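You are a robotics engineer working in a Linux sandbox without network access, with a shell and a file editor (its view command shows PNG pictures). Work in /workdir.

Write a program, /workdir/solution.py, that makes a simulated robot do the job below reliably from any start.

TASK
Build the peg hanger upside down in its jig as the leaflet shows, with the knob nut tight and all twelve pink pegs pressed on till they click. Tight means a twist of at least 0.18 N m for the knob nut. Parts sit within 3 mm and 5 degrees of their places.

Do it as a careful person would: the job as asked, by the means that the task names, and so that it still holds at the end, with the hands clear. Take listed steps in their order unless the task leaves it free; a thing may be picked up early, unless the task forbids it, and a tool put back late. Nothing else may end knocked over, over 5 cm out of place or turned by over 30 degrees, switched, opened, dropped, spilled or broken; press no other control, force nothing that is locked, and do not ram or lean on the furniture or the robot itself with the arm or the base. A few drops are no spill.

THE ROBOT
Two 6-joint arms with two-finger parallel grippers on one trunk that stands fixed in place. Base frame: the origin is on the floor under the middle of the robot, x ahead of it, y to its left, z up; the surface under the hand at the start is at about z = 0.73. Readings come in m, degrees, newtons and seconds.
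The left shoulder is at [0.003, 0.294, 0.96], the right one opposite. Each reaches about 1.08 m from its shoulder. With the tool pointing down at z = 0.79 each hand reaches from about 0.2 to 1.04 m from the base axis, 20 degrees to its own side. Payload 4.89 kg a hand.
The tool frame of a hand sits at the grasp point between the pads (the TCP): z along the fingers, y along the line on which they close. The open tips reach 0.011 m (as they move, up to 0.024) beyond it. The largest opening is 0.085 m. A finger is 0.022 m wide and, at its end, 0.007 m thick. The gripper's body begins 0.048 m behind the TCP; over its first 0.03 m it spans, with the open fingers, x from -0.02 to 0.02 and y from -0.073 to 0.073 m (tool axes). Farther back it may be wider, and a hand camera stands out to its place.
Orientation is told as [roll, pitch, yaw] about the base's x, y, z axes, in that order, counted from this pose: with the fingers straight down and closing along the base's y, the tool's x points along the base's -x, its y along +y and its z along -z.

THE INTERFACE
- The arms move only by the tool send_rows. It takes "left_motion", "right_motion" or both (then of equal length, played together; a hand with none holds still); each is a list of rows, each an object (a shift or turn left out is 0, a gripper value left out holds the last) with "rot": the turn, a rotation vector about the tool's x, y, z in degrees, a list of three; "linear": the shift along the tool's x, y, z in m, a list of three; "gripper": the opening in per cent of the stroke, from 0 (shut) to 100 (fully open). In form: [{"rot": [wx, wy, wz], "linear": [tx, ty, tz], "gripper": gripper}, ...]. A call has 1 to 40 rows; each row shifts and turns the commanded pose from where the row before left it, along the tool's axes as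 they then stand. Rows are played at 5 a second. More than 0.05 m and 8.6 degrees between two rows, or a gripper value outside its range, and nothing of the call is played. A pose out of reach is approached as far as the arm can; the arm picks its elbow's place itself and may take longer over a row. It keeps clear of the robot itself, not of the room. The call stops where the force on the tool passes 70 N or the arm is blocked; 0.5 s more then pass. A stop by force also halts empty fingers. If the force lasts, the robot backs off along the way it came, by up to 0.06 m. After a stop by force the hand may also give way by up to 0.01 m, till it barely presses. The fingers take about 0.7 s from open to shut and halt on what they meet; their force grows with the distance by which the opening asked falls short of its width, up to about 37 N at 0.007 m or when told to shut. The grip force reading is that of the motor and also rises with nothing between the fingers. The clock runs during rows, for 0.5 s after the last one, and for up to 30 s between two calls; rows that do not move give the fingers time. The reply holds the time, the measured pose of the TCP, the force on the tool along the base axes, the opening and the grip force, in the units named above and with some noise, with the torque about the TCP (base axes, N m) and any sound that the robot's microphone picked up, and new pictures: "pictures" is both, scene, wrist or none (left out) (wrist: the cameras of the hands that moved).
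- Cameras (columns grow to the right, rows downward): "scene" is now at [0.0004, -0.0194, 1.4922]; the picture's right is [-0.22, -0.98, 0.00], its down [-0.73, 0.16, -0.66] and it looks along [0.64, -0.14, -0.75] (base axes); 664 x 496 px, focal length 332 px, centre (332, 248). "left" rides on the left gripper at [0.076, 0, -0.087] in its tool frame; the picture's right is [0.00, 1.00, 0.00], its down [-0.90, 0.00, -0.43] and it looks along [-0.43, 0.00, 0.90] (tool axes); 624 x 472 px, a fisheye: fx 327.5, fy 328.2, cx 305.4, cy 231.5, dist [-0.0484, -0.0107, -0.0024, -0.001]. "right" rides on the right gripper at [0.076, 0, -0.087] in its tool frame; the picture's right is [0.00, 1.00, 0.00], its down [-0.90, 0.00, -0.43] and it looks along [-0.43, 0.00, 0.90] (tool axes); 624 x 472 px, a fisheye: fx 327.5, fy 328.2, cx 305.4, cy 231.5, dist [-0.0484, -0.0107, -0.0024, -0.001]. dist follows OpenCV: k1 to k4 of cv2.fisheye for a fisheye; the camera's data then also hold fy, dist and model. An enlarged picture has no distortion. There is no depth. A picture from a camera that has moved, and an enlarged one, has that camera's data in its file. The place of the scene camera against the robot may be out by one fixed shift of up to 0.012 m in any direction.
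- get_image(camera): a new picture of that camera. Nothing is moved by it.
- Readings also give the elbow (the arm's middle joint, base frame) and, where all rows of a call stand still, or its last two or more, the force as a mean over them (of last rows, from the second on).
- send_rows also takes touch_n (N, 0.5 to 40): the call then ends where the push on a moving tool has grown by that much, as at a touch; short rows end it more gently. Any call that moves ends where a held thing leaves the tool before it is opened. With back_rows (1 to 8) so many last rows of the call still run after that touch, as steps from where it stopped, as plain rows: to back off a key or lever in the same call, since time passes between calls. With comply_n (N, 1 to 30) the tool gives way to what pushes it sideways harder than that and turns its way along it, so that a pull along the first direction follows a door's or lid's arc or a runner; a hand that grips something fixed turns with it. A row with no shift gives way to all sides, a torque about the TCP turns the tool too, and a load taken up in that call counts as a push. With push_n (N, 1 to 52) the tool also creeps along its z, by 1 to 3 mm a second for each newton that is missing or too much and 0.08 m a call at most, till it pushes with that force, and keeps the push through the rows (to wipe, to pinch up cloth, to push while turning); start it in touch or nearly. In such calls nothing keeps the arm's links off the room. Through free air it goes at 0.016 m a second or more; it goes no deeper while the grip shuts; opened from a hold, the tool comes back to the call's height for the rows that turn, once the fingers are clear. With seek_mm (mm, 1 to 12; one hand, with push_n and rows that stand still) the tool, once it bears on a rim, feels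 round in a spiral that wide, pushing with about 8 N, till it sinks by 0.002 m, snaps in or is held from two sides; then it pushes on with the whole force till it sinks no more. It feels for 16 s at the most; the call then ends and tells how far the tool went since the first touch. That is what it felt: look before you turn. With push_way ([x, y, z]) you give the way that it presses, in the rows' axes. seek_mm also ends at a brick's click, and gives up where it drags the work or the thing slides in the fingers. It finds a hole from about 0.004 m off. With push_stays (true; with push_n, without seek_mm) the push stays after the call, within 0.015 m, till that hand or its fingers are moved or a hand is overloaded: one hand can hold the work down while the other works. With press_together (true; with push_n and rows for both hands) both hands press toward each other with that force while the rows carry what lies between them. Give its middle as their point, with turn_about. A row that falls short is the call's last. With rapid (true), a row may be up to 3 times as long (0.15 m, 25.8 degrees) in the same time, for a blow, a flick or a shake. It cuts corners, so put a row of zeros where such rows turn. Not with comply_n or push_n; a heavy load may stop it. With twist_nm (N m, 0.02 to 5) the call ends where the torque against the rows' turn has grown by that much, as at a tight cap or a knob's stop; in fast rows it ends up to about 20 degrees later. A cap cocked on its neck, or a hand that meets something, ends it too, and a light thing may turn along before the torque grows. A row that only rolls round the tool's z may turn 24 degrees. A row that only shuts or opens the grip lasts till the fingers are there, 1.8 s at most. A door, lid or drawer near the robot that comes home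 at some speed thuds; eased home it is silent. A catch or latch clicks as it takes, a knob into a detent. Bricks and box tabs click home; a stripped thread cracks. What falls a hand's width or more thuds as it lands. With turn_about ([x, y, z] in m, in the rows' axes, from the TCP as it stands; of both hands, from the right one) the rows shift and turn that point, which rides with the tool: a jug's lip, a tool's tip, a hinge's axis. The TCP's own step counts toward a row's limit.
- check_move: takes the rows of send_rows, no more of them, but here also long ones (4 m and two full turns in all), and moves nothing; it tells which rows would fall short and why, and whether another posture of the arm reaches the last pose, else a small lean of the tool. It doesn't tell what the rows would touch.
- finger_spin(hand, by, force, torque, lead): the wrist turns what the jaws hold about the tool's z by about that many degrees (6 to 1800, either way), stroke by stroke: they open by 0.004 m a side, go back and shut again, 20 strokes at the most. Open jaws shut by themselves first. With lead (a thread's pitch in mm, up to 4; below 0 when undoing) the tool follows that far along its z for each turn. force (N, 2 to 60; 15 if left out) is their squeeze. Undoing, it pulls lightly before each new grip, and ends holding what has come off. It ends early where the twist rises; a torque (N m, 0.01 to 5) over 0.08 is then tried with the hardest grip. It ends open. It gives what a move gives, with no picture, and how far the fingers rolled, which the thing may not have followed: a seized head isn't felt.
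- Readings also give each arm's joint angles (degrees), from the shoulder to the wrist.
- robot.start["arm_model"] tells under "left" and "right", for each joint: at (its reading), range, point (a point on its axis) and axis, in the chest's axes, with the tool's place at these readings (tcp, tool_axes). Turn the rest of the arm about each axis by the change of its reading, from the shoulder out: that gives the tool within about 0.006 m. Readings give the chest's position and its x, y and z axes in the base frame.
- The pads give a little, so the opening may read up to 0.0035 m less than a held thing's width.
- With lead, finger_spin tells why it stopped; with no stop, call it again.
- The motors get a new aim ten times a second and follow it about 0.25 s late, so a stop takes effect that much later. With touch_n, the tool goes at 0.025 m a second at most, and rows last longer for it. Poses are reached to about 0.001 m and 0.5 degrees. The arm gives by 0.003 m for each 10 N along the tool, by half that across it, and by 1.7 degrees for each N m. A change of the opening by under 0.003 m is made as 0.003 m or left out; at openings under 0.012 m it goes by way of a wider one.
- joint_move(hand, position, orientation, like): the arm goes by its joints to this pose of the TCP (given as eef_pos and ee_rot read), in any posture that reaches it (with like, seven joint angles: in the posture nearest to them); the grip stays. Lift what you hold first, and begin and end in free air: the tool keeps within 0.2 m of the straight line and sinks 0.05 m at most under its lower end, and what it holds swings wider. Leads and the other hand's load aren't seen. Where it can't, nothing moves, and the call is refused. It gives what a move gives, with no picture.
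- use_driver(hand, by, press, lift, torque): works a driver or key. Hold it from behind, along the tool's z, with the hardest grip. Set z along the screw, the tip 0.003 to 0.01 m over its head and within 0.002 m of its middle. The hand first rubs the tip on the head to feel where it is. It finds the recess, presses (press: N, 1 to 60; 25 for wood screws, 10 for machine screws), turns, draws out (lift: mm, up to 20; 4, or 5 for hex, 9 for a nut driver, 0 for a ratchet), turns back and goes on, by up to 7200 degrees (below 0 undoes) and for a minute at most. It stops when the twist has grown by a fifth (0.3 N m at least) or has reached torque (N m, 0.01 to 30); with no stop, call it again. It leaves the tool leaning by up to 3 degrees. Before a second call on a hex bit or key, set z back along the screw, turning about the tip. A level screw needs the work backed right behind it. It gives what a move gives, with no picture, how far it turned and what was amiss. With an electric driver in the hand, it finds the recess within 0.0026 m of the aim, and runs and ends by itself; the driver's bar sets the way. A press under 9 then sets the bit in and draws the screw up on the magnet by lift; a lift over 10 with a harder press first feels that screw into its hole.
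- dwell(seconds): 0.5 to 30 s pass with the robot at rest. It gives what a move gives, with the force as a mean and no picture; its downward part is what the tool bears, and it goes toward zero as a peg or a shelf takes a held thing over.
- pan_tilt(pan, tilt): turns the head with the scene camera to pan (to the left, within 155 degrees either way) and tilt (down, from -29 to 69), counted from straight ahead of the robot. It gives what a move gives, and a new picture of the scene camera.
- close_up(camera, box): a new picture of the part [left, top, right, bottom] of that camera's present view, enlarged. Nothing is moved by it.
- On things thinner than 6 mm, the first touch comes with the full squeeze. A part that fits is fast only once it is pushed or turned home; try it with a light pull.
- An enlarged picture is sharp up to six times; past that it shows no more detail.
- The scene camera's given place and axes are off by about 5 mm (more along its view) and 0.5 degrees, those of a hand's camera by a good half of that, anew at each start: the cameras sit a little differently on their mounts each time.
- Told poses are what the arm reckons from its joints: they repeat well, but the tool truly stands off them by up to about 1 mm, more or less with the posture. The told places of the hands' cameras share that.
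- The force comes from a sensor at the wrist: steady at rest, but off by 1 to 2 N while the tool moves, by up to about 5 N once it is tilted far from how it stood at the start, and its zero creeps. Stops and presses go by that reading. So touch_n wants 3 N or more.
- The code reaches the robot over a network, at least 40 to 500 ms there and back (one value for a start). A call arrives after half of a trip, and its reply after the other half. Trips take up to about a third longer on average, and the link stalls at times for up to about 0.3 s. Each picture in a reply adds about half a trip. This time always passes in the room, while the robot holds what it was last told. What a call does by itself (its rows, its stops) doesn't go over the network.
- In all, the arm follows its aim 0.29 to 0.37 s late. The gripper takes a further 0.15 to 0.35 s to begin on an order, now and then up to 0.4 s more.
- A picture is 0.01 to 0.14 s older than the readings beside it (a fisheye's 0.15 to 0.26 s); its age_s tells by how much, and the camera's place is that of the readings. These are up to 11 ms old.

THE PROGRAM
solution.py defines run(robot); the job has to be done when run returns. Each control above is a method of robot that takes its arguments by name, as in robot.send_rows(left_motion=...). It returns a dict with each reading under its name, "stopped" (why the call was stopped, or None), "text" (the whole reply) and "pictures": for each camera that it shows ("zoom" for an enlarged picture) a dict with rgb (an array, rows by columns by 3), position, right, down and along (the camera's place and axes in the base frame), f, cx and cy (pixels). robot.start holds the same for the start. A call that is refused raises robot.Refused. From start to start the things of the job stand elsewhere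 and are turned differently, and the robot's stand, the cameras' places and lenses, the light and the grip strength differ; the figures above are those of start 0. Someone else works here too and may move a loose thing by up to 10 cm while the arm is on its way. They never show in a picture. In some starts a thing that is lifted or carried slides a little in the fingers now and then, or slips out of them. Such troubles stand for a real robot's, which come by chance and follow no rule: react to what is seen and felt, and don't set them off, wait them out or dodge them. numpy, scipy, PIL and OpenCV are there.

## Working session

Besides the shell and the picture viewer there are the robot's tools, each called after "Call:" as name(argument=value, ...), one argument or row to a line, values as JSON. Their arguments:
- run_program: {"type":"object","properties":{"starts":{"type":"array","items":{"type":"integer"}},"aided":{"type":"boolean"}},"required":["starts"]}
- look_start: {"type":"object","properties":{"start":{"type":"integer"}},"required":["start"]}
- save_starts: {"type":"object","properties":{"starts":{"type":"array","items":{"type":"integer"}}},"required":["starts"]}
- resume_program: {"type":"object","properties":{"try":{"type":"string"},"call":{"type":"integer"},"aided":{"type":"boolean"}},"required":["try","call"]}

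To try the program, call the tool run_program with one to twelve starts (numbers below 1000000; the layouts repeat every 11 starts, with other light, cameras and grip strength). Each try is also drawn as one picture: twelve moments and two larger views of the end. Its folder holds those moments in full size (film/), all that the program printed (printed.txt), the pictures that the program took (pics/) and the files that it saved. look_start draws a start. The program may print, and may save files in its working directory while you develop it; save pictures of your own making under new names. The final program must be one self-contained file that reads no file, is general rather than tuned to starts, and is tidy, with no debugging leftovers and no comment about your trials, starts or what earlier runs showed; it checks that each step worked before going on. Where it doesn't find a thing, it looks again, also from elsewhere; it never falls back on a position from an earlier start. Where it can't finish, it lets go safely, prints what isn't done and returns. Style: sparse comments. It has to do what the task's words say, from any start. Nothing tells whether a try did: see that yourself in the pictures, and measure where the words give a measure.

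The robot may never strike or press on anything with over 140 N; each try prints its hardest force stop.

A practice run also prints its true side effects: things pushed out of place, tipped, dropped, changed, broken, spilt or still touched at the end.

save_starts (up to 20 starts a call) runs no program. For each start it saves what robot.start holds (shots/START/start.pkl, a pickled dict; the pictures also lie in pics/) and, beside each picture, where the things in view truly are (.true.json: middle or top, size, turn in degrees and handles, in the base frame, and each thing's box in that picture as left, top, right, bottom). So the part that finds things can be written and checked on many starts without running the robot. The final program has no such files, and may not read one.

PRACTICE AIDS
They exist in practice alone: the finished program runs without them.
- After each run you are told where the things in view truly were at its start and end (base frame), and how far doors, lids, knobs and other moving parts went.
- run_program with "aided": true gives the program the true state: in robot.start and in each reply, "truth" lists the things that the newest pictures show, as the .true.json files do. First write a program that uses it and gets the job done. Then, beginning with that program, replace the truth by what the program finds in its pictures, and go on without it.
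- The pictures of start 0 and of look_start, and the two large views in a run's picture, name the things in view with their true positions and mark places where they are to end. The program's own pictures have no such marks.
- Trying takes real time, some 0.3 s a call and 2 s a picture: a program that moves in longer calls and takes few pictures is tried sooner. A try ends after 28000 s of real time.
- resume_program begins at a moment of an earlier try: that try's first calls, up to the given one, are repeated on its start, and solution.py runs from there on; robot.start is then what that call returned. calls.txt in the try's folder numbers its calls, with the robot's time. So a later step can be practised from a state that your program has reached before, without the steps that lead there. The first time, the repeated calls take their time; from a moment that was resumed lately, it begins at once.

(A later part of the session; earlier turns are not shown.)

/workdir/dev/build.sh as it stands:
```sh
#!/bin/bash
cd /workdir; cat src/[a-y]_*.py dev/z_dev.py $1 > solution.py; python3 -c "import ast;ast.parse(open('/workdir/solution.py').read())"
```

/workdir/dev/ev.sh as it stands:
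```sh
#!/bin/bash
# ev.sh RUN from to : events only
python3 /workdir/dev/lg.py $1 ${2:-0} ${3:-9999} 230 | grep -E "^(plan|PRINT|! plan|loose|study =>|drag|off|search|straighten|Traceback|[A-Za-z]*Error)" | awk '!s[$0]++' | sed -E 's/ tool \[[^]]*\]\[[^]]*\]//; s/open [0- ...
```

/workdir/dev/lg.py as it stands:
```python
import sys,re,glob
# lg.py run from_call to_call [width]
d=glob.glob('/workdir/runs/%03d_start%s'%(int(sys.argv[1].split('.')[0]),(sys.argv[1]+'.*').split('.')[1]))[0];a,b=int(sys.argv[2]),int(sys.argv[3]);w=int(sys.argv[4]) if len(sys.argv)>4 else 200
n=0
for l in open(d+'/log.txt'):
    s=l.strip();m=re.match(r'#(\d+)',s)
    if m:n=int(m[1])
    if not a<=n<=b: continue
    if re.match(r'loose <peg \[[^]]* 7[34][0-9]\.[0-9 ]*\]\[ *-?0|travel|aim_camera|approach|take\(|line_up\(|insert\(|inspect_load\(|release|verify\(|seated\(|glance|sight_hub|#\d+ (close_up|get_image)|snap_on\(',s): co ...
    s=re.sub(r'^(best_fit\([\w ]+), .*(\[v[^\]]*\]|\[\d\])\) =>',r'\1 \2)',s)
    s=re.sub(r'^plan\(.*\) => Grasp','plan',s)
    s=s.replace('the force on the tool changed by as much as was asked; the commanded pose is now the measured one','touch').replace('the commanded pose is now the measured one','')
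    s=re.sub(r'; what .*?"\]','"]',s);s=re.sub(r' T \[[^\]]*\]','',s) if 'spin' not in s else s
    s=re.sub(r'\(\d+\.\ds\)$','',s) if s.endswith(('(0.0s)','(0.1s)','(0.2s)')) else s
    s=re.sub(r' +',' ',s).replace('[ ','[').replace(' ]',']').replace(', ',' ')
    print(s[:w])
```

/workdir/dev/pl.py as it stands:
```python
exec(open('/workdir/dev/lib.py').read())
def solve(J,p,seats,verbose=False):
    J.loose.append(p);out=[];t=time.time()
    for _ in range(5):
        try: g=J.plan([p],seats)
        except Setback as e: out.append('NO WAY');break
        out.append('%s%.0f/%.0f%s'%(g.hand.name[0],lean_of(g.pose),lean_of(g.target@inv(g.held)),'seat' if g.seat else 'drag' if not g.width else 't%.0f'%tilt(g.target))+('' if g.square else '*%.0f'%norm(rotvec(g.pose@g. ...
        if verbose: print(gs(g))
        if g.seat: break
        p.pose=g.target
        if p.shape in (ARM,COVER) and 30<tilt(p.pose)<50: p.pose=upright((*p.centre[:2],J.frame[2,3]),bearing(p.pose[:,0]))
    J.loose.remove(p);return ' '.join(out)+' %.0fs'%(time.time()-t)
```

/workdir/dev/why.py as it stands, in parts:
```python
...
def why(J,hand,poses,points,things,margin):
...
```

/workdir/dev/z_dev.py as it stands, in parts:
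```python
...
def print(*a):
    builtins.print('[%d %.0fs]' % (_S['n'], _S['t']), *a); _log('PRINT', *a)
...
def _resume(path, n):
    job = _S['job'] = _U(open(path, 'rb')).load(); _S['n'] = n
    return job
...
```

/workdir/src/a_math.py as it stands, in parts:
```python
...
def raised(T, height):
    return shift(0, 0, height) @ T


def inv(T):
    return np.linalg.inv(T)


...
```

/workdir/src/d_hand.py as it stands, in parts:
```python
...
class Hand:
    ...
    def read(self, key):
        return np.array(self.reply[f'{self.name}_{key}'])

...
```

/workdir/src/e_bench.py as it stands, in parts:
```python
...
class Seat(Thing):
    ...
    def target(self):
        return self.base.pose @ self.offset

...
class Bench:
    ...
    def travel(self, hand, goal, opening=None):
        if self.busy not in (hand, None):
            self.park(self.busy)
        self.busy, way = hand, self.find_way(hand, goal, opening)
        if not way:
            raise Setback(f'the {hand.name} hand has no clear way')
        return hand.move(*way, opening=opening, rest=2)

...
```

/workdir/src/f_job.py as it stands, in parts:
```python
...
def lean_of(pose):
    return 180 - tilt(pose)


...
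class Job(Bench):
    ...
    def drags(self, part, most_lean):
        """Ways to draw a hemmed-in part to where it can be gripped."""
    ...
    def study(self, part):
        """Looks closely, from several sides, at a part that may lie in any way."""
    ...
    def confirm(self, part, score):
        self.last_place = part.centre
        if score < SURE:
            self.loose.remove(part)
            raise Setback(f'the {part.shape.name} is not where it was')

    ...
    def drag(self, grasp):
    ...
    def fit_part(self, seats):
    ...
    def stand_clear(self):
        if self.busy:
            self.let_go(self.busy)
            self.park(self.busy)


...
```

```bash
cd /workdir; dev/ev.sh 30.6 | tail -50; python3 dev/lg.py 30.6 862 1040 170 | head -220
```

```text
study => 0.9356 (1.3s)
plan(right <peg [592.6 -311.6 738.2][158.8 88.8 169.6]> lean 20 aside [0. 0. 22.] -> spot [385.7 -371.3 737.8][-120. 90. 0.]) (0.7s)
study => 0.6938 (1.3s)
! plan Setback('no way was found to take the peg')
study => 0.9189 (1.4s)
study => 0.9273 (1.2s)
plan(right <peg [385.7 -370.6 738.2][-146.3 88.6 -26.3]> lean 46 aside [0. 0. 22.] -> spot [370.2 -344.5 729.8][0. 0. -60.]) (0.3s)
PRINT Trying again: the peg slipped out of the fingers.
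loose <peg [543.1 -319.2 737.7][166.1 88.9 -135.4]>
loose <peg [561.9 -261.1 738.1][142.5 88.6 22.3]>
loose <peg [376.7 -319. 737.2][90.9 -1.2 -48.]>
study => 0.6715 (1.4s)
study => 0.9241 (1.5s)
study => 0.9165 (1.2s)
plan(right <peg [376.5 -318.7 736.9][91.2 -0.4 -47.9]> lean 0 aside [0. 0. 22.] -> spot [385.7 -371.3 736.8][90. 0. -150.]) (1.4s)
study => 0.6863 (1.4s)
study => 0.9332 (1.5s)
study => 0.923 (1.2s)
plan(right <peg [386.2 -371.6 737.][91.4 0. -149.8]> lean 46 aside [0. 0. 22.] -> spot [370.2 -344.5 729.8][0. 0. 30.]) (0.3s)
study => 0.6818 (1.3s)
study => 0.9179 (1.6s)
plan(right <peg [370.2 -344.5 729.8][0. 0. 30.]> lean 0 aside [0. 0. 22.] -> seat [521.2 -2.9 821.8][0. 0. 89.9]) (0.3s)
plan(right <peg [370.7 -344.7 729.9][-0.1 0.1 29.8]> lean 0 aside [0. 0. 22.] -> seat [521.2 -2.9 821.8][0. 0. 89.9]) 
off [1. 0.7 -0.2][-0. 0. 1.1]
study => 0.682 (1.4s)
study => 0.928 (1.7s)
PRINT Trying again: no way was found to take the peg.
loose <peg [543.2 -319.6 738.1][179.4 88.7 -122.1]>
loose <peg [561.9 -261.1 738.][174.3 89.1 54.1]>
study => 0.6868 (1.4s)
study => 0.9245 (1.4s)
PRINT NOT FINISHED dev: no way was found to take the peg
PRINT end cpu 69
#863 r 17 t 2435.5 [0.6302 -0.326 0.8553] [4.1 -9.3 31.7] F [-0.34 0.34 1.07] w 0.0216 0.1
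#865 r 14 t 2439.6 [0.6602 -0.301 0.8548] [7.7 -8.7 92.8] F [-0.43 0.72 0.93] w 0.0216 0.1
#867 r 35 t 2447.9 [0.6375 -0.3206 0.8557] [-4.3 -9.3 -146.8] F [-1.28 1.36 0.82] w 0.0216 0.0
best_fit(peg [v864 v866 v868]) [0.9356 [592.6 -311.6 738.2][158.8 88.8 169.6]] (0.8s)
best_fit(peg [v864 v866 v868]) [0.2606 [628.8 -304.6 729.8][0.3 -0. -163.7]] 
study => 0.9356 (1.3s)
plan(right <peg [592.6 -311.6 738.2][158.8 88.8 169.6]> tool [623.1 -305.9 754.7][-1.2 20. -79.6] lean 20 open 0.08 aside [0. 0. 22.] -> spot [385.7 -371.3 737.8][-120. 9
choose => Grasp(right <peg [592.6 -311.6 738.2][158.8 88.8 169.6]> tool [623.1 -305.9 754.7][-1.2 20. -79.6] lean 20 open 0.08 aside [0. 0. 22.] -> spot [385.7 -371.3 737
#869 r 15 t 2454.6 [0.623 -0.3058 0.8168] [-1.5 19.9 -79.5] F [0.37 0.26 0.16] w 0.0804 0.1
best_fit(peg [v870]) [0.922 [592.3 -311.4 737.8][169. 88.9 180.]] 
seize(Grasp(right <peg [592.6 -311.6 738.2][158.8 88.8 169.6]> tool [623.1 -305.9 754.7][-1.2 20. -79.6] lean 20 open 0.08 aside [0. 0. 22.] -> spot [385.7 -371.3 737.8][
#871 r 1 t 2456.1 [0.6232 -0.3058 0.8066] [-1.5 19.9 -79.6] F [0.1 1.0 0.4] w 0.0804 0.1
#872 r 7 {'touch_n': 6} t 2459.3 [0.6229 -0.3058 0.7548] [-1.5 19.9 -79.6] F [-0.7 0.3 0.8] w 0.0804 0.0
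#873 r 1 t 2461.4 [0.6229 -0.3058 0.755] [-1.4 20.2 -79.5] F [-0.73 0.19 0.79] w 0.0621 34.3
#874 r 6 {'touch_n': 18} t 2463.5 [0.6228 -0.3059 0.7765] [-1.4 20.2 -79.5] F [-0.2 0.5 0.8] w 0.0621 34.7
set_down(right [385.7 -371.3 737.8][-120. 90. 0.])
#875 r 28 t 2470.0 [0.3695 -0.3441 0.7731] [0.1 19.7 29.9] F [-0.28 0.67 0.03] w 0.0621 34.4
best_fit(peg [v876]) [0.7995 [385.5 -370.8 753.7][90.1 89.3 -149.9]] 
load <peg [-7.1 -31.1 18.][89.6 -71. -179.7]> moved [1.9 -0.4 -0.5][-0.1 0.1 0.8]
#877 r 12 {'touch_n': 4} t 2473.2 [0.3699 -0.3441 0.7554] [0.2 19.0 29.9] F [-0.6 1.1 1.3] w 0.0621 34.4 STOP ["stopped in row 9 (right hand): the force on the tool chang
#878 r 1 t 2474.7 [0.3698 -0.3441 0.7554] [0.2 19.0 29.9] F [-0.92 0.89 0.7] w 0.0721 0.0
#879 r 5 t 2476.6 [0.3698 -0.3441 0.8057] [0.2 19.0 29.9] F [-1.29 1.0 0.3] w 0.0721 0.0
fit_part([<peg [519.8 -1.8 821.8][0. 0. 90.]> <peg [400.2 -208.7 821.8][0. 0. -150.]> <peg [639.2 -208.8 821.8][0. 0. -30.]>])
choose([<peg [519.8 -1.8 821.8][0. 0. 90.]> <peg [400.2 -208.7 821.8][0. 0. -150.]> <peg [639.2 -208.8 821.8][0. 0. -30.]>])
study(<peg [543.1 -319.7 738.4][175.4 88.7 -126.]>)
#880 r 14 t 2480.3 [0.5431 -0.3451 0.8632] [3.4 -25.3 59.6] F [-0.44 0.84 1.0] w 0.0721 0.1
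#882 r 7 t 2483.0 [0.6131 -0.3187 0.859] [14.7 -9.9 62.0] F [-0.41 0.53 1.11] w 0.0721 0.0
#884 r 11 t 2486.4 [0.6458 -0.2961 0.8533] [25.1 -15.4 94.2] F [-0.01 0.47 -0.09] w 0.0721 0.1
best_fit(peg [v881 v883 v885]) [0.6938 [543.1 -319.2 737.7][166.1 88.9 -135.4]] (0.8s)
best_fit(peg [v881 v883 v885]) [0.1736 [558.5 -293.5 730.3][0.1 0. 60.1]] 
study => 0.6938 (1.3s)
! plan Setback('no way was found to take the peg')
study(<peg [562. -260.9 737.8][153.3 89. 33.1]>)
#886 r 40 t 2497.2 [0.4505 -0.3621 0.8706] [-38.1 -15.3 125.9] F [-0.6 1.1 0.7] w 0.0721 0.0
#887 r 3 t 2498.7 [0.4498 -0.3624 0.8429] [-38.0 -15.3 125.8] F [-0.39 0.59 0.83] w 0.0721 0.1
#889 r 8 t 2501.6 [0.5285 -0.3176 0.8626] [-7.3 -13.5 120.1] F [-0.4 0.28 0.29] w 0.0721 0.0
#891 r 11 t 2505.1 [0.6469 -0.3252 0.8514] [30.7 -23.8 88.3] F [0.7 0.74 -0.14] w 0.0721 0.1
best_fit(peg [v888 v890 v892]) [0.9189 [561.9 -261.1 738.1][142.5 88.6 22.3]] (0.8s)
best_fit(peg [v888 v890 v892]) [0.1778 [553. -277.9 729.3][0. 0. 59.1]] 
study => 0.9189 (1.4s)
! plan Setback('no way was found to take the peg')
study(<peg [385.7 -371.3 737.8][-120. 90. 0.]>)
#893 r 19 t 2511.5 [0.3377 -0.2609 0.8408] [-19.8 4.5 60.4] F [-1.7 1.04 1.16] w 0.0721 0.1
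#895 r 7 t 2514.2 [0.3588 -0.3462 0.856] [-1.8 -9.9 61.2] F [-1.14 0.65 0.42] w 0.0721 0.0
#897 r 7 t 2516.9 [0.4458 -0.339 0.847] [17.3 -1.2 63.7] F [-0.13 1.2 0.0] w 0.0721 0.0
best_fit(peg [v894 v896 v898]) [0.9273 [385.7 -370.6 738.2][-146.3 88.6 -26.3]] (0.8s)
best_fit(peg [v894 v896 v898]) [0.2225 [376.3 -352.5 729.8][0.5 0. 119.5]] 
study => 0.9273 (1.2s)
plan(right <peg [385.7 -370.6 738.2][-146.3 88.6 -26.3]> tool [365.3 -335.4 756.8][1.1 -46. -60.8] lean 46 open 0.030000000000000002 aside [0. 0. 22.] -> spot [370.2 -344
choose => Grasp(right <peg [385.7 -370.6 738.2][-146.3 88.6 -26.3]> tool [365.3 -335.4 756.8][1.1 -46. -60.8] lean 46 open 0.030000000000000002 aside [0. 0. 22.] -> spot 
#899 r 27 t 2525.5 [0.365 -0.3353 0.8188] [1.4 -46.0 -60.9] F [-3.93 1.39 1.73] w 0.0299 0.1
best_fit(peg [v900]) [0.9225 [385.9 -370.8 738.2][-146.4 88.7 -26.4]] 
seize(Grasp(right <peg [385.7 -370.6 738.2][-146.3 88.6 -26.3]> tool [365.3 -335.4 756.8][1.1 -46. -60.8] lean 46 open 0.030000000000000002 aside [0. 0. 22.] -> spot [370
#901 r 1 t 2527.0 [0.3652 -0.3354 0.8096] [1.4 -46.0 -61.0] F [-4.0 1.5 2.3] w 0.0299 0.1
#902 r 8 {'touch_n': 6} t 2530.1 [0.3648 -0.3357 0.7571] [1.4 -46.0 -60.9] F [-4.0 0.8 1.9] w 0.0299 0.0
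#903 r 1 t 2531.8 [0.3647 -0.3357 0.7571] [1.4 -46.0 -60.9] F [-3.96 0.66 1.86] w 0.0121 34.8
#904 r 6 {'touch_n': 18} t 2533.9 [0.3652 -0.3352 0.7791] [1.4 -46.0 -60.9] F [-4.4 1.3 0.6] w 0.0121 34.4
set_down(right [370.2 -344.5 729.8][0. 0. -60.])
#905 r 26 t 2538.7 [0.3609 -0.3283 0.7885] [-24.5 39.7 84.8] F [-4.1 1.5 2.2] w 0.0 27.2 STOP ['stopped in row 20 (right hand): the held thing left the tool; ']
! travel Setback('the peg slipped out of the fingers')
! set_down Setback('the peg slipped out of the fingers')
! fit_part Setback('the peg slipped out of the fingers')
PRINT Trying again: the peg slipped out of the fingers.
recover([6])
let_go(right)
#906 r 1 t 2540.2 [0.3608 -0.3283 0.7885] [-24.5 39.7 84.7] F [-4.17 1.47 2.26] w 0.01 0.1
survey([360.8 -328.3 729.8])
#907 r 12 t 2543.6 [0.3224 -0.1919 0.955] [-6.2 17.0 88.0] F [-2.56 1.38 0.6] w 0.01 0.2
#909 r 8 t 2546.4 [0.3026 -0.3249 0.9744] [-3.1 -0.7 89.5] F [-1.28 0.78 0.29] w 0.01 0.0
#911 r 8 t 2549.2 [0.4415 -0.2876 0.971] [7.9 1.7 91.4] F [-0.86 0.87 0.63] w 0.01 0.1
standing_fits([v908 v910 v912] [360.8 -328.3 729.8])
best_fit(peg [v908 v910 v912]) [0.3975 [527.8 -305.8 739.7][-0. 0. 4.1]] (0.4s)
standing_fits => [[0.3975 [527.8 -305.8 739.7][-0. 0. 4.1]]] (0.9s)
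lying_fits([v908 v910 v912] peg [360.8 -328.3 729.8])
best_fit(peg [v908 v910 v912]) [0.8635 [376.7 -319. 737.2][90.9 -1.2 -48.]] (0.8s)
best_fit(peg [v908 v910 v912]) [0.4188 [350.7 -343.9 729.7][-0. -0.3 -152.5]] 
lying_fits => [[0.8635 [376.7 -319. 737.2][90.9 -1.2 -48.]]] (1.0s)
loose <peg [543.1 -319.2 737.7][166.1 88.9 -135.4]>
loose <peg [561.9 -261.1 738.1][142.5 88.6 22.3]>
loose <peg [376.7 -319. 737.2][90.9 -1.2 -48.]>
fit_part([<peg [519.8 -1.8 821.8][0. 0. 90.]> <peg [400.2 -208.7 821.8][0. 0. -150.]> <peg [639.2 -208.8 821.8][0. 0. -30.]>])
choose([<peg [519.8 -1.8 821.8][0. 0. 90.]> <peg [400.2 -208.7 821.8][0. 0. -150.]> <peg [639.2 -208.8 821.8][0. 0. -30.]>])
study(<peg [543.1 -319.2 737.7][166.1 88.9 -135.4]>)
#913 r 11 t 2554.6 [0.5109 -0.3342 0.8606] [-14.0 -22.8 91.8] F [-0.33 0.81 0.37] w 0.01 0.0
#915 r 7 t 2557.3 [0.5824 -0.3122 0.8617] [5.4 -13.9 89.2] F [-0.62 0.86 0.35] w 0.01 0.0
#917 r 11 t 2560.7 [0.6404 -0.3345 0.8592] [14.5 -33.0 118.1] F [-0.25 0.8 -0.16] w 0.01 0.0
best_fit(peg [v914 v916 v918]) [0.6715 [543.2 -319.7 738.4][179.1 88.6 -122.3]] (0.9s)
best_fit(peg [v914 v916 v918]) [0.2297 [558.1 -295.5 729.2][0.1 0.1 63.3]] (0.3s)
study => 0.6715 (1.4s)
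! plan Setback('no way was found to take the peg')
study(<peg [561.9 -261.1 738.1][142.5 88.6 22.3]>)
#919 r 40 t 2571.6 [0.4585 -0.3486 0.919] [-32.2 -20.9 115.5] F [-0.2 0.8 1.3] w 0.01 0.0
#920 r 5 t 2573.5 [0.4541 -0.3605 0.8458] [-35.7 -18.3 121.5] F [-0.88 0.08 0.95] w 0.01 0.1
#922 r 11 t 2577.0 [0.5068 -0.3332 0.8585] [-15.6 -9.5 144.1] F [-0.95 -0.14 0.31] w 0.01 0.0
#924 r 7 t 2579.8 [0.5836 -0.3262 0.8633] [-2.4 -25.6 143.0] F [-0.32 1.08 0.12] w 0.01 0.0
best_fit(peg [v921 v923 v925]) [0.9241 [561.8 -260.9 737.8][155.2 88.9 35.]] (0.8s)
best_fit(peg [v921 v923 v925]) [0.1799 [552.8 -278.1 729.5][0. 0. -121.5]] 
study => 0.9241 (1.5s)
! plan Setback('no way was found to take the peg')
study(<peg [376.7 -319. 737.2][90.9 -1.2 -48.]>)
#926 r 21 t 2586.6 [0.3062 -0.2471 0.8314] [-20.5 12.1 76.7] F [-1.76 1.02 1.18] w 0.01 0.0
#928 r 11 t 2590.0 [0.3504 -0.3476 0.8555] [0.5 -9.8 49.0] F [-0.39 0.48 1.22] w 0.01 0.1
#930 r 8 t 2593.0 [0.4362 -0.3435 0.8427] [18.7 1.2 52.5] F [-0.12 0.7 0.32] w 0.01 0.1
best_fit(peg [v927 v929 v931]) [0.9165 [376.5 -318.7 736.9][91.2 -0.4 -47.9]] (0.8s)
best_fit(peg [v927 v929 v931]) [0.1716 [360.3 -335.1 730.4][0. -0. 33.6]] 
study => 0.9165 (1.2s)
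plan(right <peg [376.5 -318.7 736.9][91.2 -0.4 -47.9]> tool [358.6 -334.7 756.9][-0.4 0. 42.1] lean 0 open 0.034 aside [0. 0. 22.] -> spot [385.7 -371.3 736.8][90. 0. -15
choose => Grasp(right <peg [376.5 -318.7 736.9][91.2 -0.4 -47.9]> tool [358.6 -334.7 756.9][-0.4 0. 42.1] lean 0 open 0.034 aside [0. 0. 22.] -> spot [385.7 -371.3 736.8]
#932 r 8 t 2598.9 [0.3584 -0.3346 0.8191] [-0.3 0.2 42.3] F [-1.46 0.72 0.66] w 0.034 0.1
best_fit(peg [v933]) [0.879 [376.1 -318.9 736.8][91.2 -0.3 -47.7]] 
seize(Grasp(right <peg [376.5 -318.7 736.9][91.2 -0.4 -47.9]> tool [358.6 -334.7 756.9][-0.4 0. 42.1] lean 0 open 0.034 aside [0. 0. 22.] -> spot [385.7 -371.3 736.8][90.
#934 r 1 t 2600.6 [0.3586 -0.3345 0.8093] [-0.3 0.2 42.3] F [-1.5 0.3 0.9] w 0.034 0.1
#935 r 8 {'touch_n': 6} t 2603.8 [0.3587 -0.3344 0.7572] [-0.3 0.2 42.3] F [-1.4 0.2 0.5] w 0.034 0.1
#936 r 1 t 2605.3 [0.3587 -0.3344 0.7572] [-0.3 0.2 41.8] F [-1.25 0.21 0.97] w 0.0156 34.7
#937 r 6 {'touch_n': 18} t 2607.3 [0.3592 -0.3346 0.7792] [-0.3 0.2 41.8] F [-0.9 1.1 0.3] w 0.0156 34.5
set_down(right [385.7 -371.3 736.8][90. 0. -150.])
#938 r 17 t 2611.6 [0.3743 -0.3516 0.7758] [0.1 1.2 -59.9] F [-1.06 0.4 0.41] w 0.0156 34.9
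best_fit(peg [v939]) [0.7986 [385.8 -371.4 755.2][88.4 0.1 -149.9]] 
load <peg [-23.3 -0. 20.2][-90.4 0. -90.]> moved [0.1 0.1 0.5][-1.8 0. 0.]
#940 r 12 {'touch_n': 4} t 2614.6 [0.3742 -0.3509 0.757] [0.0 -0.4 -59.9] F [-0.9 0.7 0.7] w 0.0156 34.9 STOP ["stopped in row 9 (right hand): the force on the tool chang
#941 r 1 t 2616.1 [0.3741 -0.351 0.757] [0.1 -0.4 -59.9] F [-0.66 0.43 0.86] w 0.0257 0.1
#942 r 5 t 2618.0 [0.374 -0.3509 0.8072] [0.0 -0.4 -59.9] F [-1.08 0.65 0.38] w 0.0257 0.1
fit_part([<peg [519.8 -1.8 821.8][0. 0. 90.]> <peg [400.2 -208.7 821.8][0. 0. -150.]> <peg [639.2 -208.8 821.8][0. 0. -30.]>])
choose([<peg [519.8 -1.8 821.8][0. 0. 90.]> <peg [400.2 -208.7 821.8][0. 0. -150.]> <peg [639.2 -208.8 821.8][0. 0. -30.]>])
study(<peg [543.2 -319.7 738.4][179.1 88.6 -122.3]>)
#943 r 23 t 2623.5 [0.5431 -0.3457 0.8638] [3.1 -25.5 59.8] F [-0.37 0.82 0.98] w 0.0257 0.0
#945 r 7 t 2626.2 [0.6132 -0.319 0.8589] [14.8 -9.9 62.0] F [-0.83 0.48 0.7] w 0.0257 0.1
#947 r 11 t 2629.7 [0.6456 -0.2963 0.8533] [25.5 -15.5 94.3] F [-0.33 0.56 -0.02] w 0.0257 0.1
best_fit(peg [v944 v946 v948]) [0.6863 [543.2 -319.4 738.1][-176.2 88.9 -117.7]] (0.9s)
best_fit(peg [v944 v946 v948]) [0.1926 [557.6 -295.2 730.1][0.1 0. 61.9]] (0.3s)
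study => 0.6863 (1.4s)
! plan Setback('no way was found to take the peg')
study(<peg [561.8 -260.9 737.8][155.2 88.9 35.]>)
#949 r 40 t 2640.5 [0.4512 -0.3617 0.8704] [-38.0 -15.3 126.0] F [-1.3 0.1 1.9] w 0.0257 0.1
#950 r 3 t 2642.1 [0.4513 -0.3617 0.8425] [-37.9 -15.3 125.9] F [-0.89 0.59 1.04] w 0.0257 0.0
#952 r 11 t 2645.5 [0.5046 -0.3374 0.8566] [-16.8 -8.2 148.8] F [-0.9 0.1 0.1] w 0.0257 0.1
#954 r 7 t 2648.2 [0.5806 -0.3301 0.8629] [-5.0 -25.4 147.8] F [-0.18 0.17 0.07] w 0.0257 0.0
best_fit(peg [v951 v953 v955]) [0.9332 [561.8 -261.3 738.][139.5 88.8 19.3]] (0.8s)
best_fit(peg [v951 v953 v955]) [0.1534 [552.8 -278.6 729.3][0. -0. -121.2]] 
study => 0.9332 (1.5s)
! plan Setback('no way was found to take the peg')
study(<peg [385.7 -371.3 736.8][90. 0. -150.]>)
#956 r 21 t 2655.1 [0.3167 -0.2549 0.8312] [-20.3 12.3 81.1] F [-1.94 0.83 1.49] w 0.0257 0.0
#958 r 11 t 2658.6 [0.3666 -0.3512 0.8554] [0.2 -9.8 53.2] F [-0.91 0.39 0.43] w 0.0257 0.1
#960 r 8 t 2661.4 [0.453 -0.3433 0.8436] [18.5 1.0 56.6] F [0.02 0.7 0.61] w 0.0257 0.1
best_fit(peg [v957 v959 v961]) [0.923 [386.2 -371.6 737.][91.4 0. -149.8]] (0.8s)
best_fit(peg [v957 v959 v961]) [0.2579 [376.7 -354. 729.8][0.3 0. 108.]] 
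study => 0.923 (1.2s)
plan(right <peg [386.2 -371.6 737.][91.4 0. -149.8]> tool [371.8 -346.9 755.6][0. -46. -59.9] lean 46 open 0.034 aside [0. 0. 22.] -> spot [370.2 -344.5 729.8][0. 0. 30.]
choose => Grasp(right <peg [386.2 -371.6 737.][91.4 0. -149.8]> tool [371.8 -346.9 755.6][0. -46. -59.9] lean 46 open 0.034 aside [0. 0. 22.] -> spot [370.2 -344.5 729.8]
#962 r 26 t 2669.6 [0.3722 -0.3466 0.8179] [0.1 -46.0 -59.8] F [-3.75 1.27 1.89] w 0.0343 0.1
best_fit(peg [v963]) [0.8911 [386.6 -372.3 736.7][91.4 0. -150.]] 
seize(Grasp(right <peg [386.2 -371.6 737.][91.4 0. -149.8]> tool [371.8 -346.9 755.6][0. -46. -59.9] lean 46 open 0.034 aside [0. 0. 22.] -> spot [370.2 -344.5 729.8][0. 
#964 r 1 t 2671.1 [0.3724 -0.3466 0.8079] [0.1 -46.0 -59.8] F [-4.1 1.2 1.4] w 0.0343 0.0
#965 r 8 {'touch_n': 6} t 2674.2 [0.3719 -0.3467 0.756] [0.1 -46.0 -59.8] F [-3.8 0.3 1.8] w 0.0343 0.1
#966 r 1 t 2675.8 [0.3719 -0.3466 0.756] [0.1 -46.0 -60.3] F [-4.12 0.34 1.75] w 0.016 34.4
#967 r 6 {'touch_n': 18} t 2677.8 [0.3724 -0.3466 0.7782] [0.1 -46.0 -60.3] F [-4.1 1.1 0.9] w 0.016 35.2
set_down(right [370.2 -344.5 729.8][0. 0. 30.])
#968 r 26 t 2683.9 [0.3612 -0.3275 0.7765] [-0.2 45.5 119.8] F [-4.55 0.98 1.34] w 0.016 35.5
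best_fit(peg [v969]) [0.8244 [371.3 -344.6 747.3][-0.4 0.1 30.1]] 
load <peg [-6.9 -0.1 34.6][-134.9 -0.1 -90.3]> moved [0.1 -0.1 -0.9][-0.3 0.3 0.1]
#970 r 12 {'touch_n': 4} t 2687.1 [0.3611 -0.3281 0.758] [-0.7 45.1 119.4] F [-3.2 0.3 1.9] w 0.016 34.6 STOP ["stopped in row 9 (right hand): the force on the tool chang
#971 r 1 t 2688.4 [0.361 -0.3281 0.758] [-0.7 45.1 119.4] F [-3.55 0.43 1.11] w 0.0257 0.0
#972 r 6 t 2690.4 [0.3607 -0.3275 0.8335] [-0.7 45.1 119.4] F [-4.13 0.86 1.49] w 0.0257 0.1
fit_part([<peg [519.8 -1.8 821.8][0. 0. 90.]> <peg [400.2 -208.7 821.8][0. 0. -150.]> <peg [639.2 -208.8 821.8][0. 0. -30.]>])
choose([<peg [519.8 -1.8 821.8][0. 0. 90.]> <peg [400.2 -208.7 821.8][0. 0. -150.]> <peg [639.2 -208.8 821.8][0. 0. -30.]>])
study(<peg [543.2 -319.4 738.1][-176.2 88.9 -117.7]>)
#973 r 13 t 2694.0 [0.483 -0.3374 0.8519] [-26.4 -14.2 118.1] F [-0.95 -0.24 0.64] w 0.0257 0.1
#975 r 7 t 2696.7 [0.5547 -0.3186 0.8632] [-3.7 -13.8 114.4] F [-0.83 0.51 0.32] w 0.0257 0.0
#977 r 8 t 2699.6 [0.6454 -0.3314 0.8583] [18.5 -31.5 112.1] F [0.0 0.12 -0.16] w 0.0257 0.1
best_fit(peg [v974 v976 v978]) [0.6818 [543.2 -319.7 738.4][176.6 88.7 -124.9]] (0.8s)
best_fit(peg [v974 v976 v978]) [0.1848 [559.6 -292.8 729.7][0.1 0. 58.1]] 
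study => 0.6818 (1.3s)
! plan Setback('no way was found to take the peg')
study(<peg [561.8 -261.3 738.][139.5 88.8 19.3]>)
#979 r 40 t 2710.4 [0.46 -0.3594 0.9303] [-34.0 -20.8 117.7] F [-1.0 0.2 0.7] w 0.0257 0.1
#980 r 5 t 2712.3 [0.4593 -0.3595 0.8488] [-33.9 -20.7 117.6] F [-1.12 0.23 1.2] w 0.0257 0.1
#982 r 35 t 2720.8 [0.603 -0.3204 0.8574] [16.6 -8.8 52.8] F [-0.23 0.52 0.19] w 0.0257 0.1
#984 r 12 t 2724.5 [0.6528 -0.3251 0.8487] [33.1 -21.2 83.9] F [0.57 0.92 -0.03] w 0.0257 0.1
best_fit(peg [v981 v983 v985]) [0.9179 [562. -260.9 738.1][152. 88.5 31.7]] (0.8s)
best_fit(peg [v981 v983 v985]) [0.1685 [552.6 -279.2 729.4][0.1 0.1 -121.8]] 
study => 0.9179 (1.6s)
! plan Setback('no way was found to take the peg')
plan(right <peg [370.2 -344.5 729.8][0. 0. 30.]> tool [370.2 -344.5 772.3][0. 0. 30.] lean 0 open 0.030000000000000002 aside [0. 0. 22.] -> seat [521.2 -2.9 821.8][0. 0. 
choose => Grasp(right <peg [370.2 -344.5 729.8][0. 0. 30.]> tool [370.2 -344.5 772.3][0. 0. 30.] lean 0 open 0.030000000000000002 aside [0. 0. 22.] -> seat [521.2 -2.9 82
#986 r 16 t 2730.9 [0.37 -0.3447 0.8341] [0.2 0.1 29.9] F [-1.35 0.24 0.5] w 0.0304 0.1
best_fit(peg [v987]) [0.9447 [370.7 -344.7 729.9][-0.1 0.1 29.8]] 
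plan(right <peg [370.7 -344.7 729.9][-0.1 0.1 29.8]> tool [370.7 -344.6 772.4][-0.1 0. 29.8] lean 0 open 0.030000000000000002 aside [0. 0. 22.] -> seat [521.2 -2.9 821.8]
seize(Grasp(right <peg [370.7 -344.7 729.9][-0.1 0.1 29.8]> tool [370.7 -344.6 772.4][-0.1 0. 29.8] lean 0 open 0.030000000000000002 aside [0. 0. 22.] -> seat [521.2 -2.9
#988 r 1 t 2732.6 [0.3709 -0.3448 0.8245] [-0.1 -0.3 29.9] F [-1.9 0.4 0.7] w 0.0304 0.1
#989 r 8 {'touch_n': 6} t 2735.8 [0.3707 -0.3451 0.7722] [-0.1 -0.3 30.0] F [-1.5 0.0 1.3] w 0.0304 0.1
#990 r 1 t 2737.2 [0.3706 -0.3451 0.7722] [-0.1 -0.3 29.9] F [-1.3 0.08 1.48] w 0.0121 34.4
#991 r 6 {'touch_n': 18} t 2739.3 [0.3709 -0.345 0.7939] [-0.1 -0.3 29.9] F [-1.8 0.1 -0.7] w 0.0121 34.9
#992 r 18 t 2743.8 [0.5211 -0.0031 0.8855] [0.1 -0.3 90.1] F [-1.63 0.27 0.26] w 0.0121 34.9
best_fit(peg [v993]) [0.8878 [520.9 -2.7 842.8][0.2 -0.5 90.1]] 
load <peg [-0.1 0.1 42.7][-179.9 0.2 180.]> moved [0. 0.1 -0.3][0.1 -0.6 0.]
line_up => [520. -2.6 864.4][-179.9 -0.2 -90.] (0.4s)
#994 r 2 t 2745.7 [0.5201 -0.003 0.8787] [-0.4 0.3 90.1] F [-1.4 0.1 1.7] w 0.0121 34.9
#995 r 10 {'touch_n': 5} t 2748.1 [0.5198 -0.0025 0.8693] [-0.3 0.2 90.1] F [-1.4 1.0 1.1] w 0.0121 34.5 STOP ["stopped in row 8 (right hand): the force on the tool chang
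#996 r 12 {'push_n': 32 'push_way': [-0.0 0.01 1.0]} t 2751.4 [0.5201 -0.002 0.8639] [-0.4 -0.1 90.0] F [-6.03 -1.41 26.29] w 0.0121 34.6 ['heard: snap'] {'heard': 'snap'
snap_on => True 
#997 r 1 t 2753.7 [0.52 -0.0021 0.864] [-0.4 -0.1 90.0] F [-1.52 0.27 1.38] w 0.0216 0.0
#998 r 6 t 2755.8 [0.5201 -0.0028 0.9149] [-0.4 -0.1 90.0] F [-2.04 0.31 0.86] w 0.0216 0.2
examine(right <peg [519.8 -1.8 821.8][0. 0. 90.]>)
best_fit(peg [v999]) [0.9138 [520.5 -1.9 821.6][-0. 0. 91.]] (0.4s)
examine => [520.5 -1.9 821.6][-0. 0. 91.] (0.5s)
off [1. 0.7 -0.2][-0. 0. 1.1]
fit_part([<peg [400.2 -208.7 821.8][0. 0. -150.]> <peg [639.2 -208.8 821.8][0. 0. -30.]>])
choose([<peg [400.2 -208.7 821.8][0. 0. -150.]> <peg [639.2 -208.8 821.8][0. 0. -30.]>])
study(<peg [543.2 -319.7 738.4][176.6 88.7 -124.9]>)
#1000 r 14 t 2760.4 [0.5129 -0.3357 0.8622] [-13.0 -22.9 90.4] F [-0.51 0.35 1.09] w 0.0216 0.1
#1002 r 7 t 2763.1 [0.5844 -0.3123 0.8634] [5.8 -13.5 88.0] F [-0.92 0.58 0.42] w 0.0216 0.1
#1004 r 11 t 2766.6 [0.6415 -0.3341 0.8599] [15.7 -32.7 116.7] F [-0.66 0.89 0.4] w 0.0216 0.1
best_fit(peg [v1001 v1003 v1005]) [0.682 [543.2 -319.6 738.1][179.4 88.7 -122.1]] (0.9s)
best_fit(peg [v1001 v1003 v1005]) [0.1806 [559.9 -292.8 730.2][0.1 0.1 56.4]] 
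study => 0.682 (1.4s)
! plan Setback('no way was found to take the peg')
study(<peg [562. -260.9 738.1][152. 88.5 31.7]>)
#1006 r 40 t 2777.4 [0.4565 -0.36 0.9319] [-35.8 -18.7 121.1] F [-1.2 1.1 1.0] w 0.0216 0.0
#1007 r 5 t 2779.3 [0.4564 -0.3605 0.8465] [-35.6 -18.7 121.0] F [-1.46 0.62 2.0] w 0.0216 0.2
```

View /workdir/runs/030_start6/film.png

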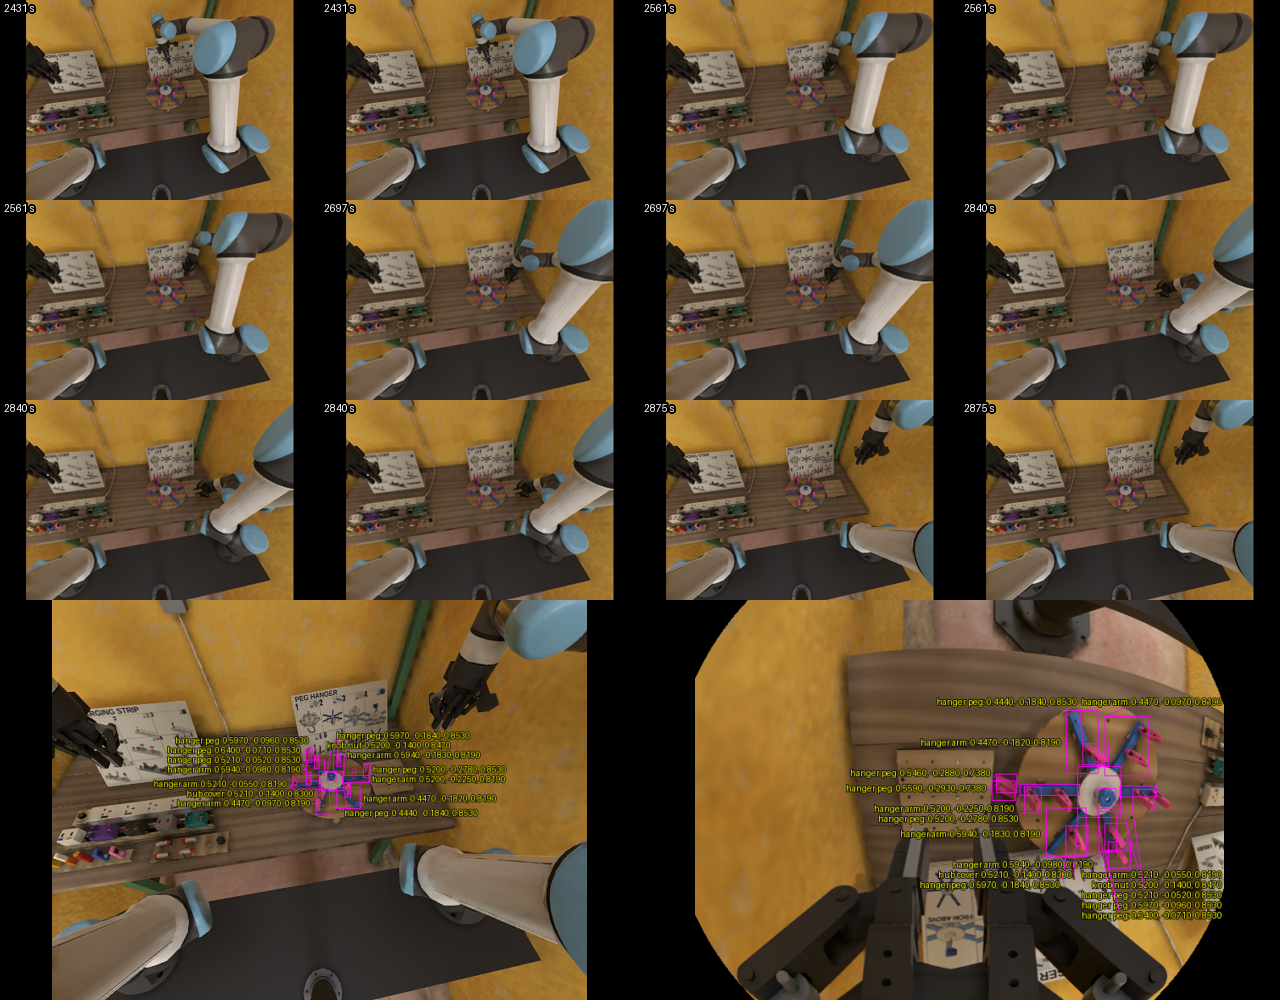

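```bash
cd /workdir && cat dev/lt.py; dev/build.sh; time python3 dev/lt.py 2>&1 | cut -c1-250
```

```text
exec(open('/workdir/dev/why.py').read())
def final(r):
    J=job(r,9999);J.loose=[]
    for h in J.hands:h.failures=[];h.aim=J.parking(h.side)
    for s in J.seats:s.filled=True
    s=min(J.seats[14:],key=lambda s:s.centre[1]);s.filled=False
    return J,[s]
if sys.argv[0].endswith('lt.py'):
    res=pickle.load(open('/workdir/dev/landings.pkl','rb'))
    for k,(r,n,kk,Q) in enumerate(res):
        if len(sys.argv)>1 and str(k) not in sys.argv[1:]:continue
        J,seats=final('25.1' if k%2 else '25.2')
        print(k,r,n,(apply(Q,PEG.centre)*1000).round(),'dir %.0f'%bearing(Q[:,2]),solve(J,Thing(PEG,J.frame@Q),seats),flush=True)
0 020.9 189 [  50. -151.    7.] dir -6 r34/33t90*45 r46/44t0 r20/20seat 2s
1 020.9 250 [ -99. -257.    7.] dir -80 r5/1t90 l46/44t0 l0/0seat 1s
2 020.9 444 [  80. -103.   87.] dir 25 r10/11t90 l46/44t0 l0/0seat 1s
3 024.36 316 [ -67. -213.   11.] dir 166 r2/14t90 r46/44t0 l0/0seat 1s
4 024.37 239 [  19. -230.   18.] dir -115 r2/1t90 r46/44t0 l0/0seat 1s
5 024.38 390 [ -57. -148.    8.] dir 102 r20/20t90 l46/44t0 l0/0seat 1s
6 025.1 252 [ -16. -152.    9.] dir 110 r34/33t90 r46/44t0 l0/0seat 2s
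7 025.1 570 [   7. -310.   17.] dir 9 r10/12t90 r46/44t0 r10/10seat 1s
8 025.2 244 [ -53. -111.   88.] dir 176 r12/1t90 r46/44t0 l0/0seat 1s
9 025.2 316 [  83. -121.    8.] dir -105 r30/26t90*60 l46/44t0 l0/0seat 4s
10 025.2 462 [ 112. -313.   18.] dir -41 r10/18t90 r46/44t0 r10/10seat 1s
11 025.2 566 [179. 167.   6.] dir -42 l3/0t90 l46/44t0 l0/0seat 1s
12 025.2 660 [  -5. -336.   16.] dir -24 r20/20t90 r46/44t0 l0/0seat 1s
13 025.2 771 [  73. -236.   16.] dir 58 r2/3t90 l46/44t0 l0/0seat 1s
14 025.4 266 [  89. -212.   15.] dir -21 r0/1t90 l46/44t0 l0/0seat 1s
15 025.4 364 [ -13. -243.   18.] dir -72 r10/11t90 l46/44t0 l0/0seat 1s
16 025.4 517 [  34. -213.   17.] dir 68 r3/1t90 l46/44t0 l0/0seat 1s
17 025.4 589 [-160. -363.    7.] dir -168 r4/0t90 r46/44t0 l0/0seat 1s
18 025.4 709 [ 101. -272.   16.] dir 106 r2/1t90 r46/44t0 l0/0seat 1s
19 025.6 255 [  67. -226.   16.] dir -164 r4/1t90 r46/44t0 l0/0seat 1s
20 025.6 319 [-177. -188.    9.] dir -20 r46/45t0 r10/10seat 0s
21 025.6 371 [  33. -152.    8.] dir -111 r20/20t90*15 r46/44t0 r10/10seat 2s
22 025.6 413 [ 100. -165.    9.] dir 7 r10/9t90 r46/44t0 l0/0seat 1s
23 025.6 547 [ -17. -404.    7.] dir -91 r30/32t90 l46/44t0 l0/0seat 1s
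24 025.6 694 [   5. -348.   17.] dir -133 r20/20t90 r46/44t0 l0/0seat 1s
25 025.7 326 [ 125. -164.   13.] dir -108 r10/19t90 r46/44t0 r10/10seat 1s
26 025.7 395 [  -2. -146.    8.] dir -28 r30/30t90*60 r46/44t0 r20/20seat 2s
27 025.7 442 [  28. -134.    8.] dir -57 r40/48t0 r10/10seat 1s
real	0m26.344s
user	0m25.662s
sys	0m0.175s
```

```bash
cd /workdir && grep -n "_go_on" -A32 dev/z_dev.py | head -80; cat dev/why.py | head -60
```

```text
106:def _go_on(path, n, recover=False, upto=9):
107-    job = _resume('/workdir/runs/%s/job%03d.pkl' % (path, n), n); S = job.seats
108-    try:
109-        for k, (seats, earlier) in enumerate(((S[:6], ()), (S[6:7], ()), (S[7:8], ()), (S[8:14], ()), (S[14:], S[8:14]))):
110-            if k > upto: break
111-            if k == 3 and not job.tight:
112-                S[7].offset = shift(0, 0, 0.029); persist(job.tighten, S[7])
113-            if all(s.filled for s in seats): continue
114-            if recover: job.recover(seats); recover = False
115-            job.fill(seats, earlier)
116-    except (Stuck, Setback) as e: print('NOT FINISHED', e)
117-    job.stand_clear()
118-def _limit(n):
119-    f = Job.fit_part; count = [0]
120-    def g(self, seats):
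121-        count[0] += 1
122-        if count[0] > n: raise Stuck('dev limit')
123-        return f(self, seats)
124-    Job.fit_part = g
125-Hand.failures = []
126-def _setstate(s, d):
127-    s.__dict__.update({k: v for k, v in d.items() if k != 'pose'})
128-    if 'pose' in d: s.pose = d['pose']
129-Thing.__setstate__ = _setstate
130-Solid.__setstate__ = lambda s, d: s.__dict__.update(d, extent=extent_of(d['corners']))
exec(open('/workdir/dev/pl.py').read())
NAMES={id(v):k for k,v in _SHAPES.items()}
def why(J,hand,poses,points,things,margin):
    for P in poses:
        for t in things:
            if collides(apply(P,points),[t],margin): return NAMES.get(id(t.shape),'rack')+('S' if isinstance(t,Seat) else '')
    for P in poses:
        if not hand.posture(P)[3]: return 'unable'
        if not J.reaches(hand,P):
            L=hand.limbs(P);L=L[norm(L-P[:3,3])>0.2]
            for t in J.things():
                if collides(L,[t],LIMB_ROOM): return 'limb-'+NAMES.get(id(t.shape),'rack')
            return 'parked'
    return 'ok'
def top(J,extra=(),k=1.3):
    im=np.full((int(600*k),int(950*k),3),60,np.uint8);h=J.hub.pose[:3,3]
    f=lambda p:np.c_[(450-(p[:,1]-h[1])*1000)*k,(330-(p[:,0]-h[0])*1000)*k].round().astype(np.int32)
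    for t in J.things()+list(extra):
        if t.shape is TOP: continue
        c=(255,120,180) if t in J.loose else (0,255,0) if t in extra else (120,160,255) if isinstance(t,Seat) else (200,180,120)
        for s in t.shape.solids: cv2.polylines(im,[cv2.convexHull(f(apply(t.pose,s.corners)))],True,c,1,cv2.LINE_AA)
    return im
if __name__=='__main__' and sys.argv[0].endswith('why.py'):
    ims=[]
    for r in sys.argv[1:]:
        J=job(r,9999);ims.append(top(J,k=.8))
        for p in J.loose:
            c=Counter();others=J.things(p)
            for g in J.touches(p):
                if g.hand is J.right: c[round(lean_of(g.pose)),why(J,g.hand,[raised(g.pose,7*MM),g.pose],gripper(0).skin,others,2*MM)]+=1
            print(r,J.from_hub(p.centre)*1000,'end',J.end,{k:v for k,v in c.items() if k[0]>=45 or k[1]=='ok'})
    sheet(ims,2)
```

```bash
cd /workdir && cat > /tmp/t1.py <<'E'
exec(open('/workdir/dev/why.py').read())
J=job('25.6',862)
print([ (p.centre*1000).round() for p in J.loose])
for p in J.loose:
    for lean in (16,39):
        g=next(J.drags(p,lean),None)
        print(lean, g and ((g.target@inv(p.pose))[:3,3]*1000).round(), g and lean_of(g.pose))
E
python3 /tmp/t1.py
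```

```text
[array([ 623., -306.,  737.]), array([ 559., -293.,  738.]), array([ 546., -288.,  737.])]
16 None None
39 None None
16 None None
39 None None
16 None None
39 None None
```

```bash
cd /workdir && cat > /tmp/x.py <<'E'
def _main(robot):
    job = _resume('/workdir/runs/025_start6/job862.pkl', 862); S = job.seats
    empty = [s for s in S[14:] if not s.filled]
    job.fit_part(empty)
    part = job.loose[-1]
    job.confirm(part, job.study(part))
    hem = Job.hemmed_in
    Job.hemmed_in = lambda self, p, lean, but=None: p is part or hem(self, p, lean, but)
    for _ in range(2):
        grasp = next(job.drags(part, 16))
        print('DRAG', (part.centre*1000).round(), ((grasp.target @ inv(part.pose))[:3,3]*1000).round())
        job.travel(grasp.hand, raised(grasp.entry[0], 0.04), grasp.opening)
        job.drag(grasp)
        print('NOW', (part.centre*1000).round())
    job.stand_clear()
E
dev/build.sh /tmp/x.py
```

```text
(no output)
```

Call:
resume_program(
  try="025_start6",
  call=862,
)

```text
start 6: the program ran to its end; ended at 2600 s after 47 calls; force stops 0; side effects: none; picture: runs/031_start6/film.png
truly, at the start (base frame, m): hanger arm middle [0.385, -0.01, 0.739], turned -4.0 degrees; hanger arm middle [0.379, 0.076, 0.739], turned 15.0 degrees; hanger arm middle [0.426, 0.226, 0.739], turned 10.0 degrees; hanger arm middle [0.686, 0.026, 0.739], turned -7.0 degrees; hanger arm middle [0.551, 0.096, 0.739], turned -10.0 degrees; hanger arm middle [0.685, 0.15, 0.739], turned -7.0 degrees; hub cover middle [0.37, -0.344, 0.738], turned -88.0 degrees; knob nut middle [0.377, -0.457, 0.738], turned -114.0 degrees; hanger peg middle [0.5, -0.343, 0.771], turned -90.0 degrees; hanger peg middle [0.5, -0.389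, 0.771], turned -90.0 degrees; hanger peg middle [0.5, -0.435, 0.771], turned -90.0 degrees; hanger peg middle [0.5, -0.481, 0.771], turned -90.0 degrees; hanger peg middle [0.57, -0.343, 0.771], turned -90.0 degrees; hanger peg middle [0.57, -0.389, 0.771], turned -90.0 degrees; hanger peg middle [0.57, -0.435, 0.771], turned -90.0 degrees; hanger peg middle [0.57, -0.481, 0.771], turned -90.0 degrees
truly, at the end (base frame, m): hanger arm middle [0.447, -0.097, 0.819], turned 150.0 degrees; hanger arm middle [0.594, -0.098, 0.819], turned 30.0 degrees; hanger arm middle [0.52, -0.055, 0.819], turned 91.0 degrees; hanger arm middle [0.52, -0.225, 0.819], turned -90.0 degrees; hanger arm middle [0.594, -0.183, 0.819], turned -29.0 degrees; hanger arm middle [0.447, -0.182, 0.819], turned -150.0 degrees; hub cover middle [0.521, -0.14, 0.83], turned -51.0 degrees; knob nut middle [0.52, -0.14, 0.847], turned -88.0 degrees; hanger peg middle [0.52, -0.052, 0.853], turned -89.0 degrees; hanger peg middle [0.546, -0.288, 0.738], turned -120.0 degrees; hanger peg middle [0.597, -0.184, 0.853], turned -29.0 degrees; hanger peg middle [0.521, -0.278, 0.853], turned -90.0 degrees; hanger peg middle [0.597, -0.096, 0.853], turned -150.0 degrees; hanger peg middle [0.444, -0.184, 0.853], turned -150.0 degrees; hanger peg middle [0.559, -0.293, 0.738], turned -122.0 degrees; hanger peg middle [0.64, -0.071, 0.853], turned -150.0 degrees
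[885 2484s] DRAG [ 370. -345.  737.] [13. 48.  0.]
[896 2539s] NOW [ 383. -298.  737.]
[896 2539s] DRAG [ 383. -298.  737.] [-35. -35.   0.]
[907 2592s] NOW [ 350. -333.  737.]
[909 2600s] end, cpu 91
```

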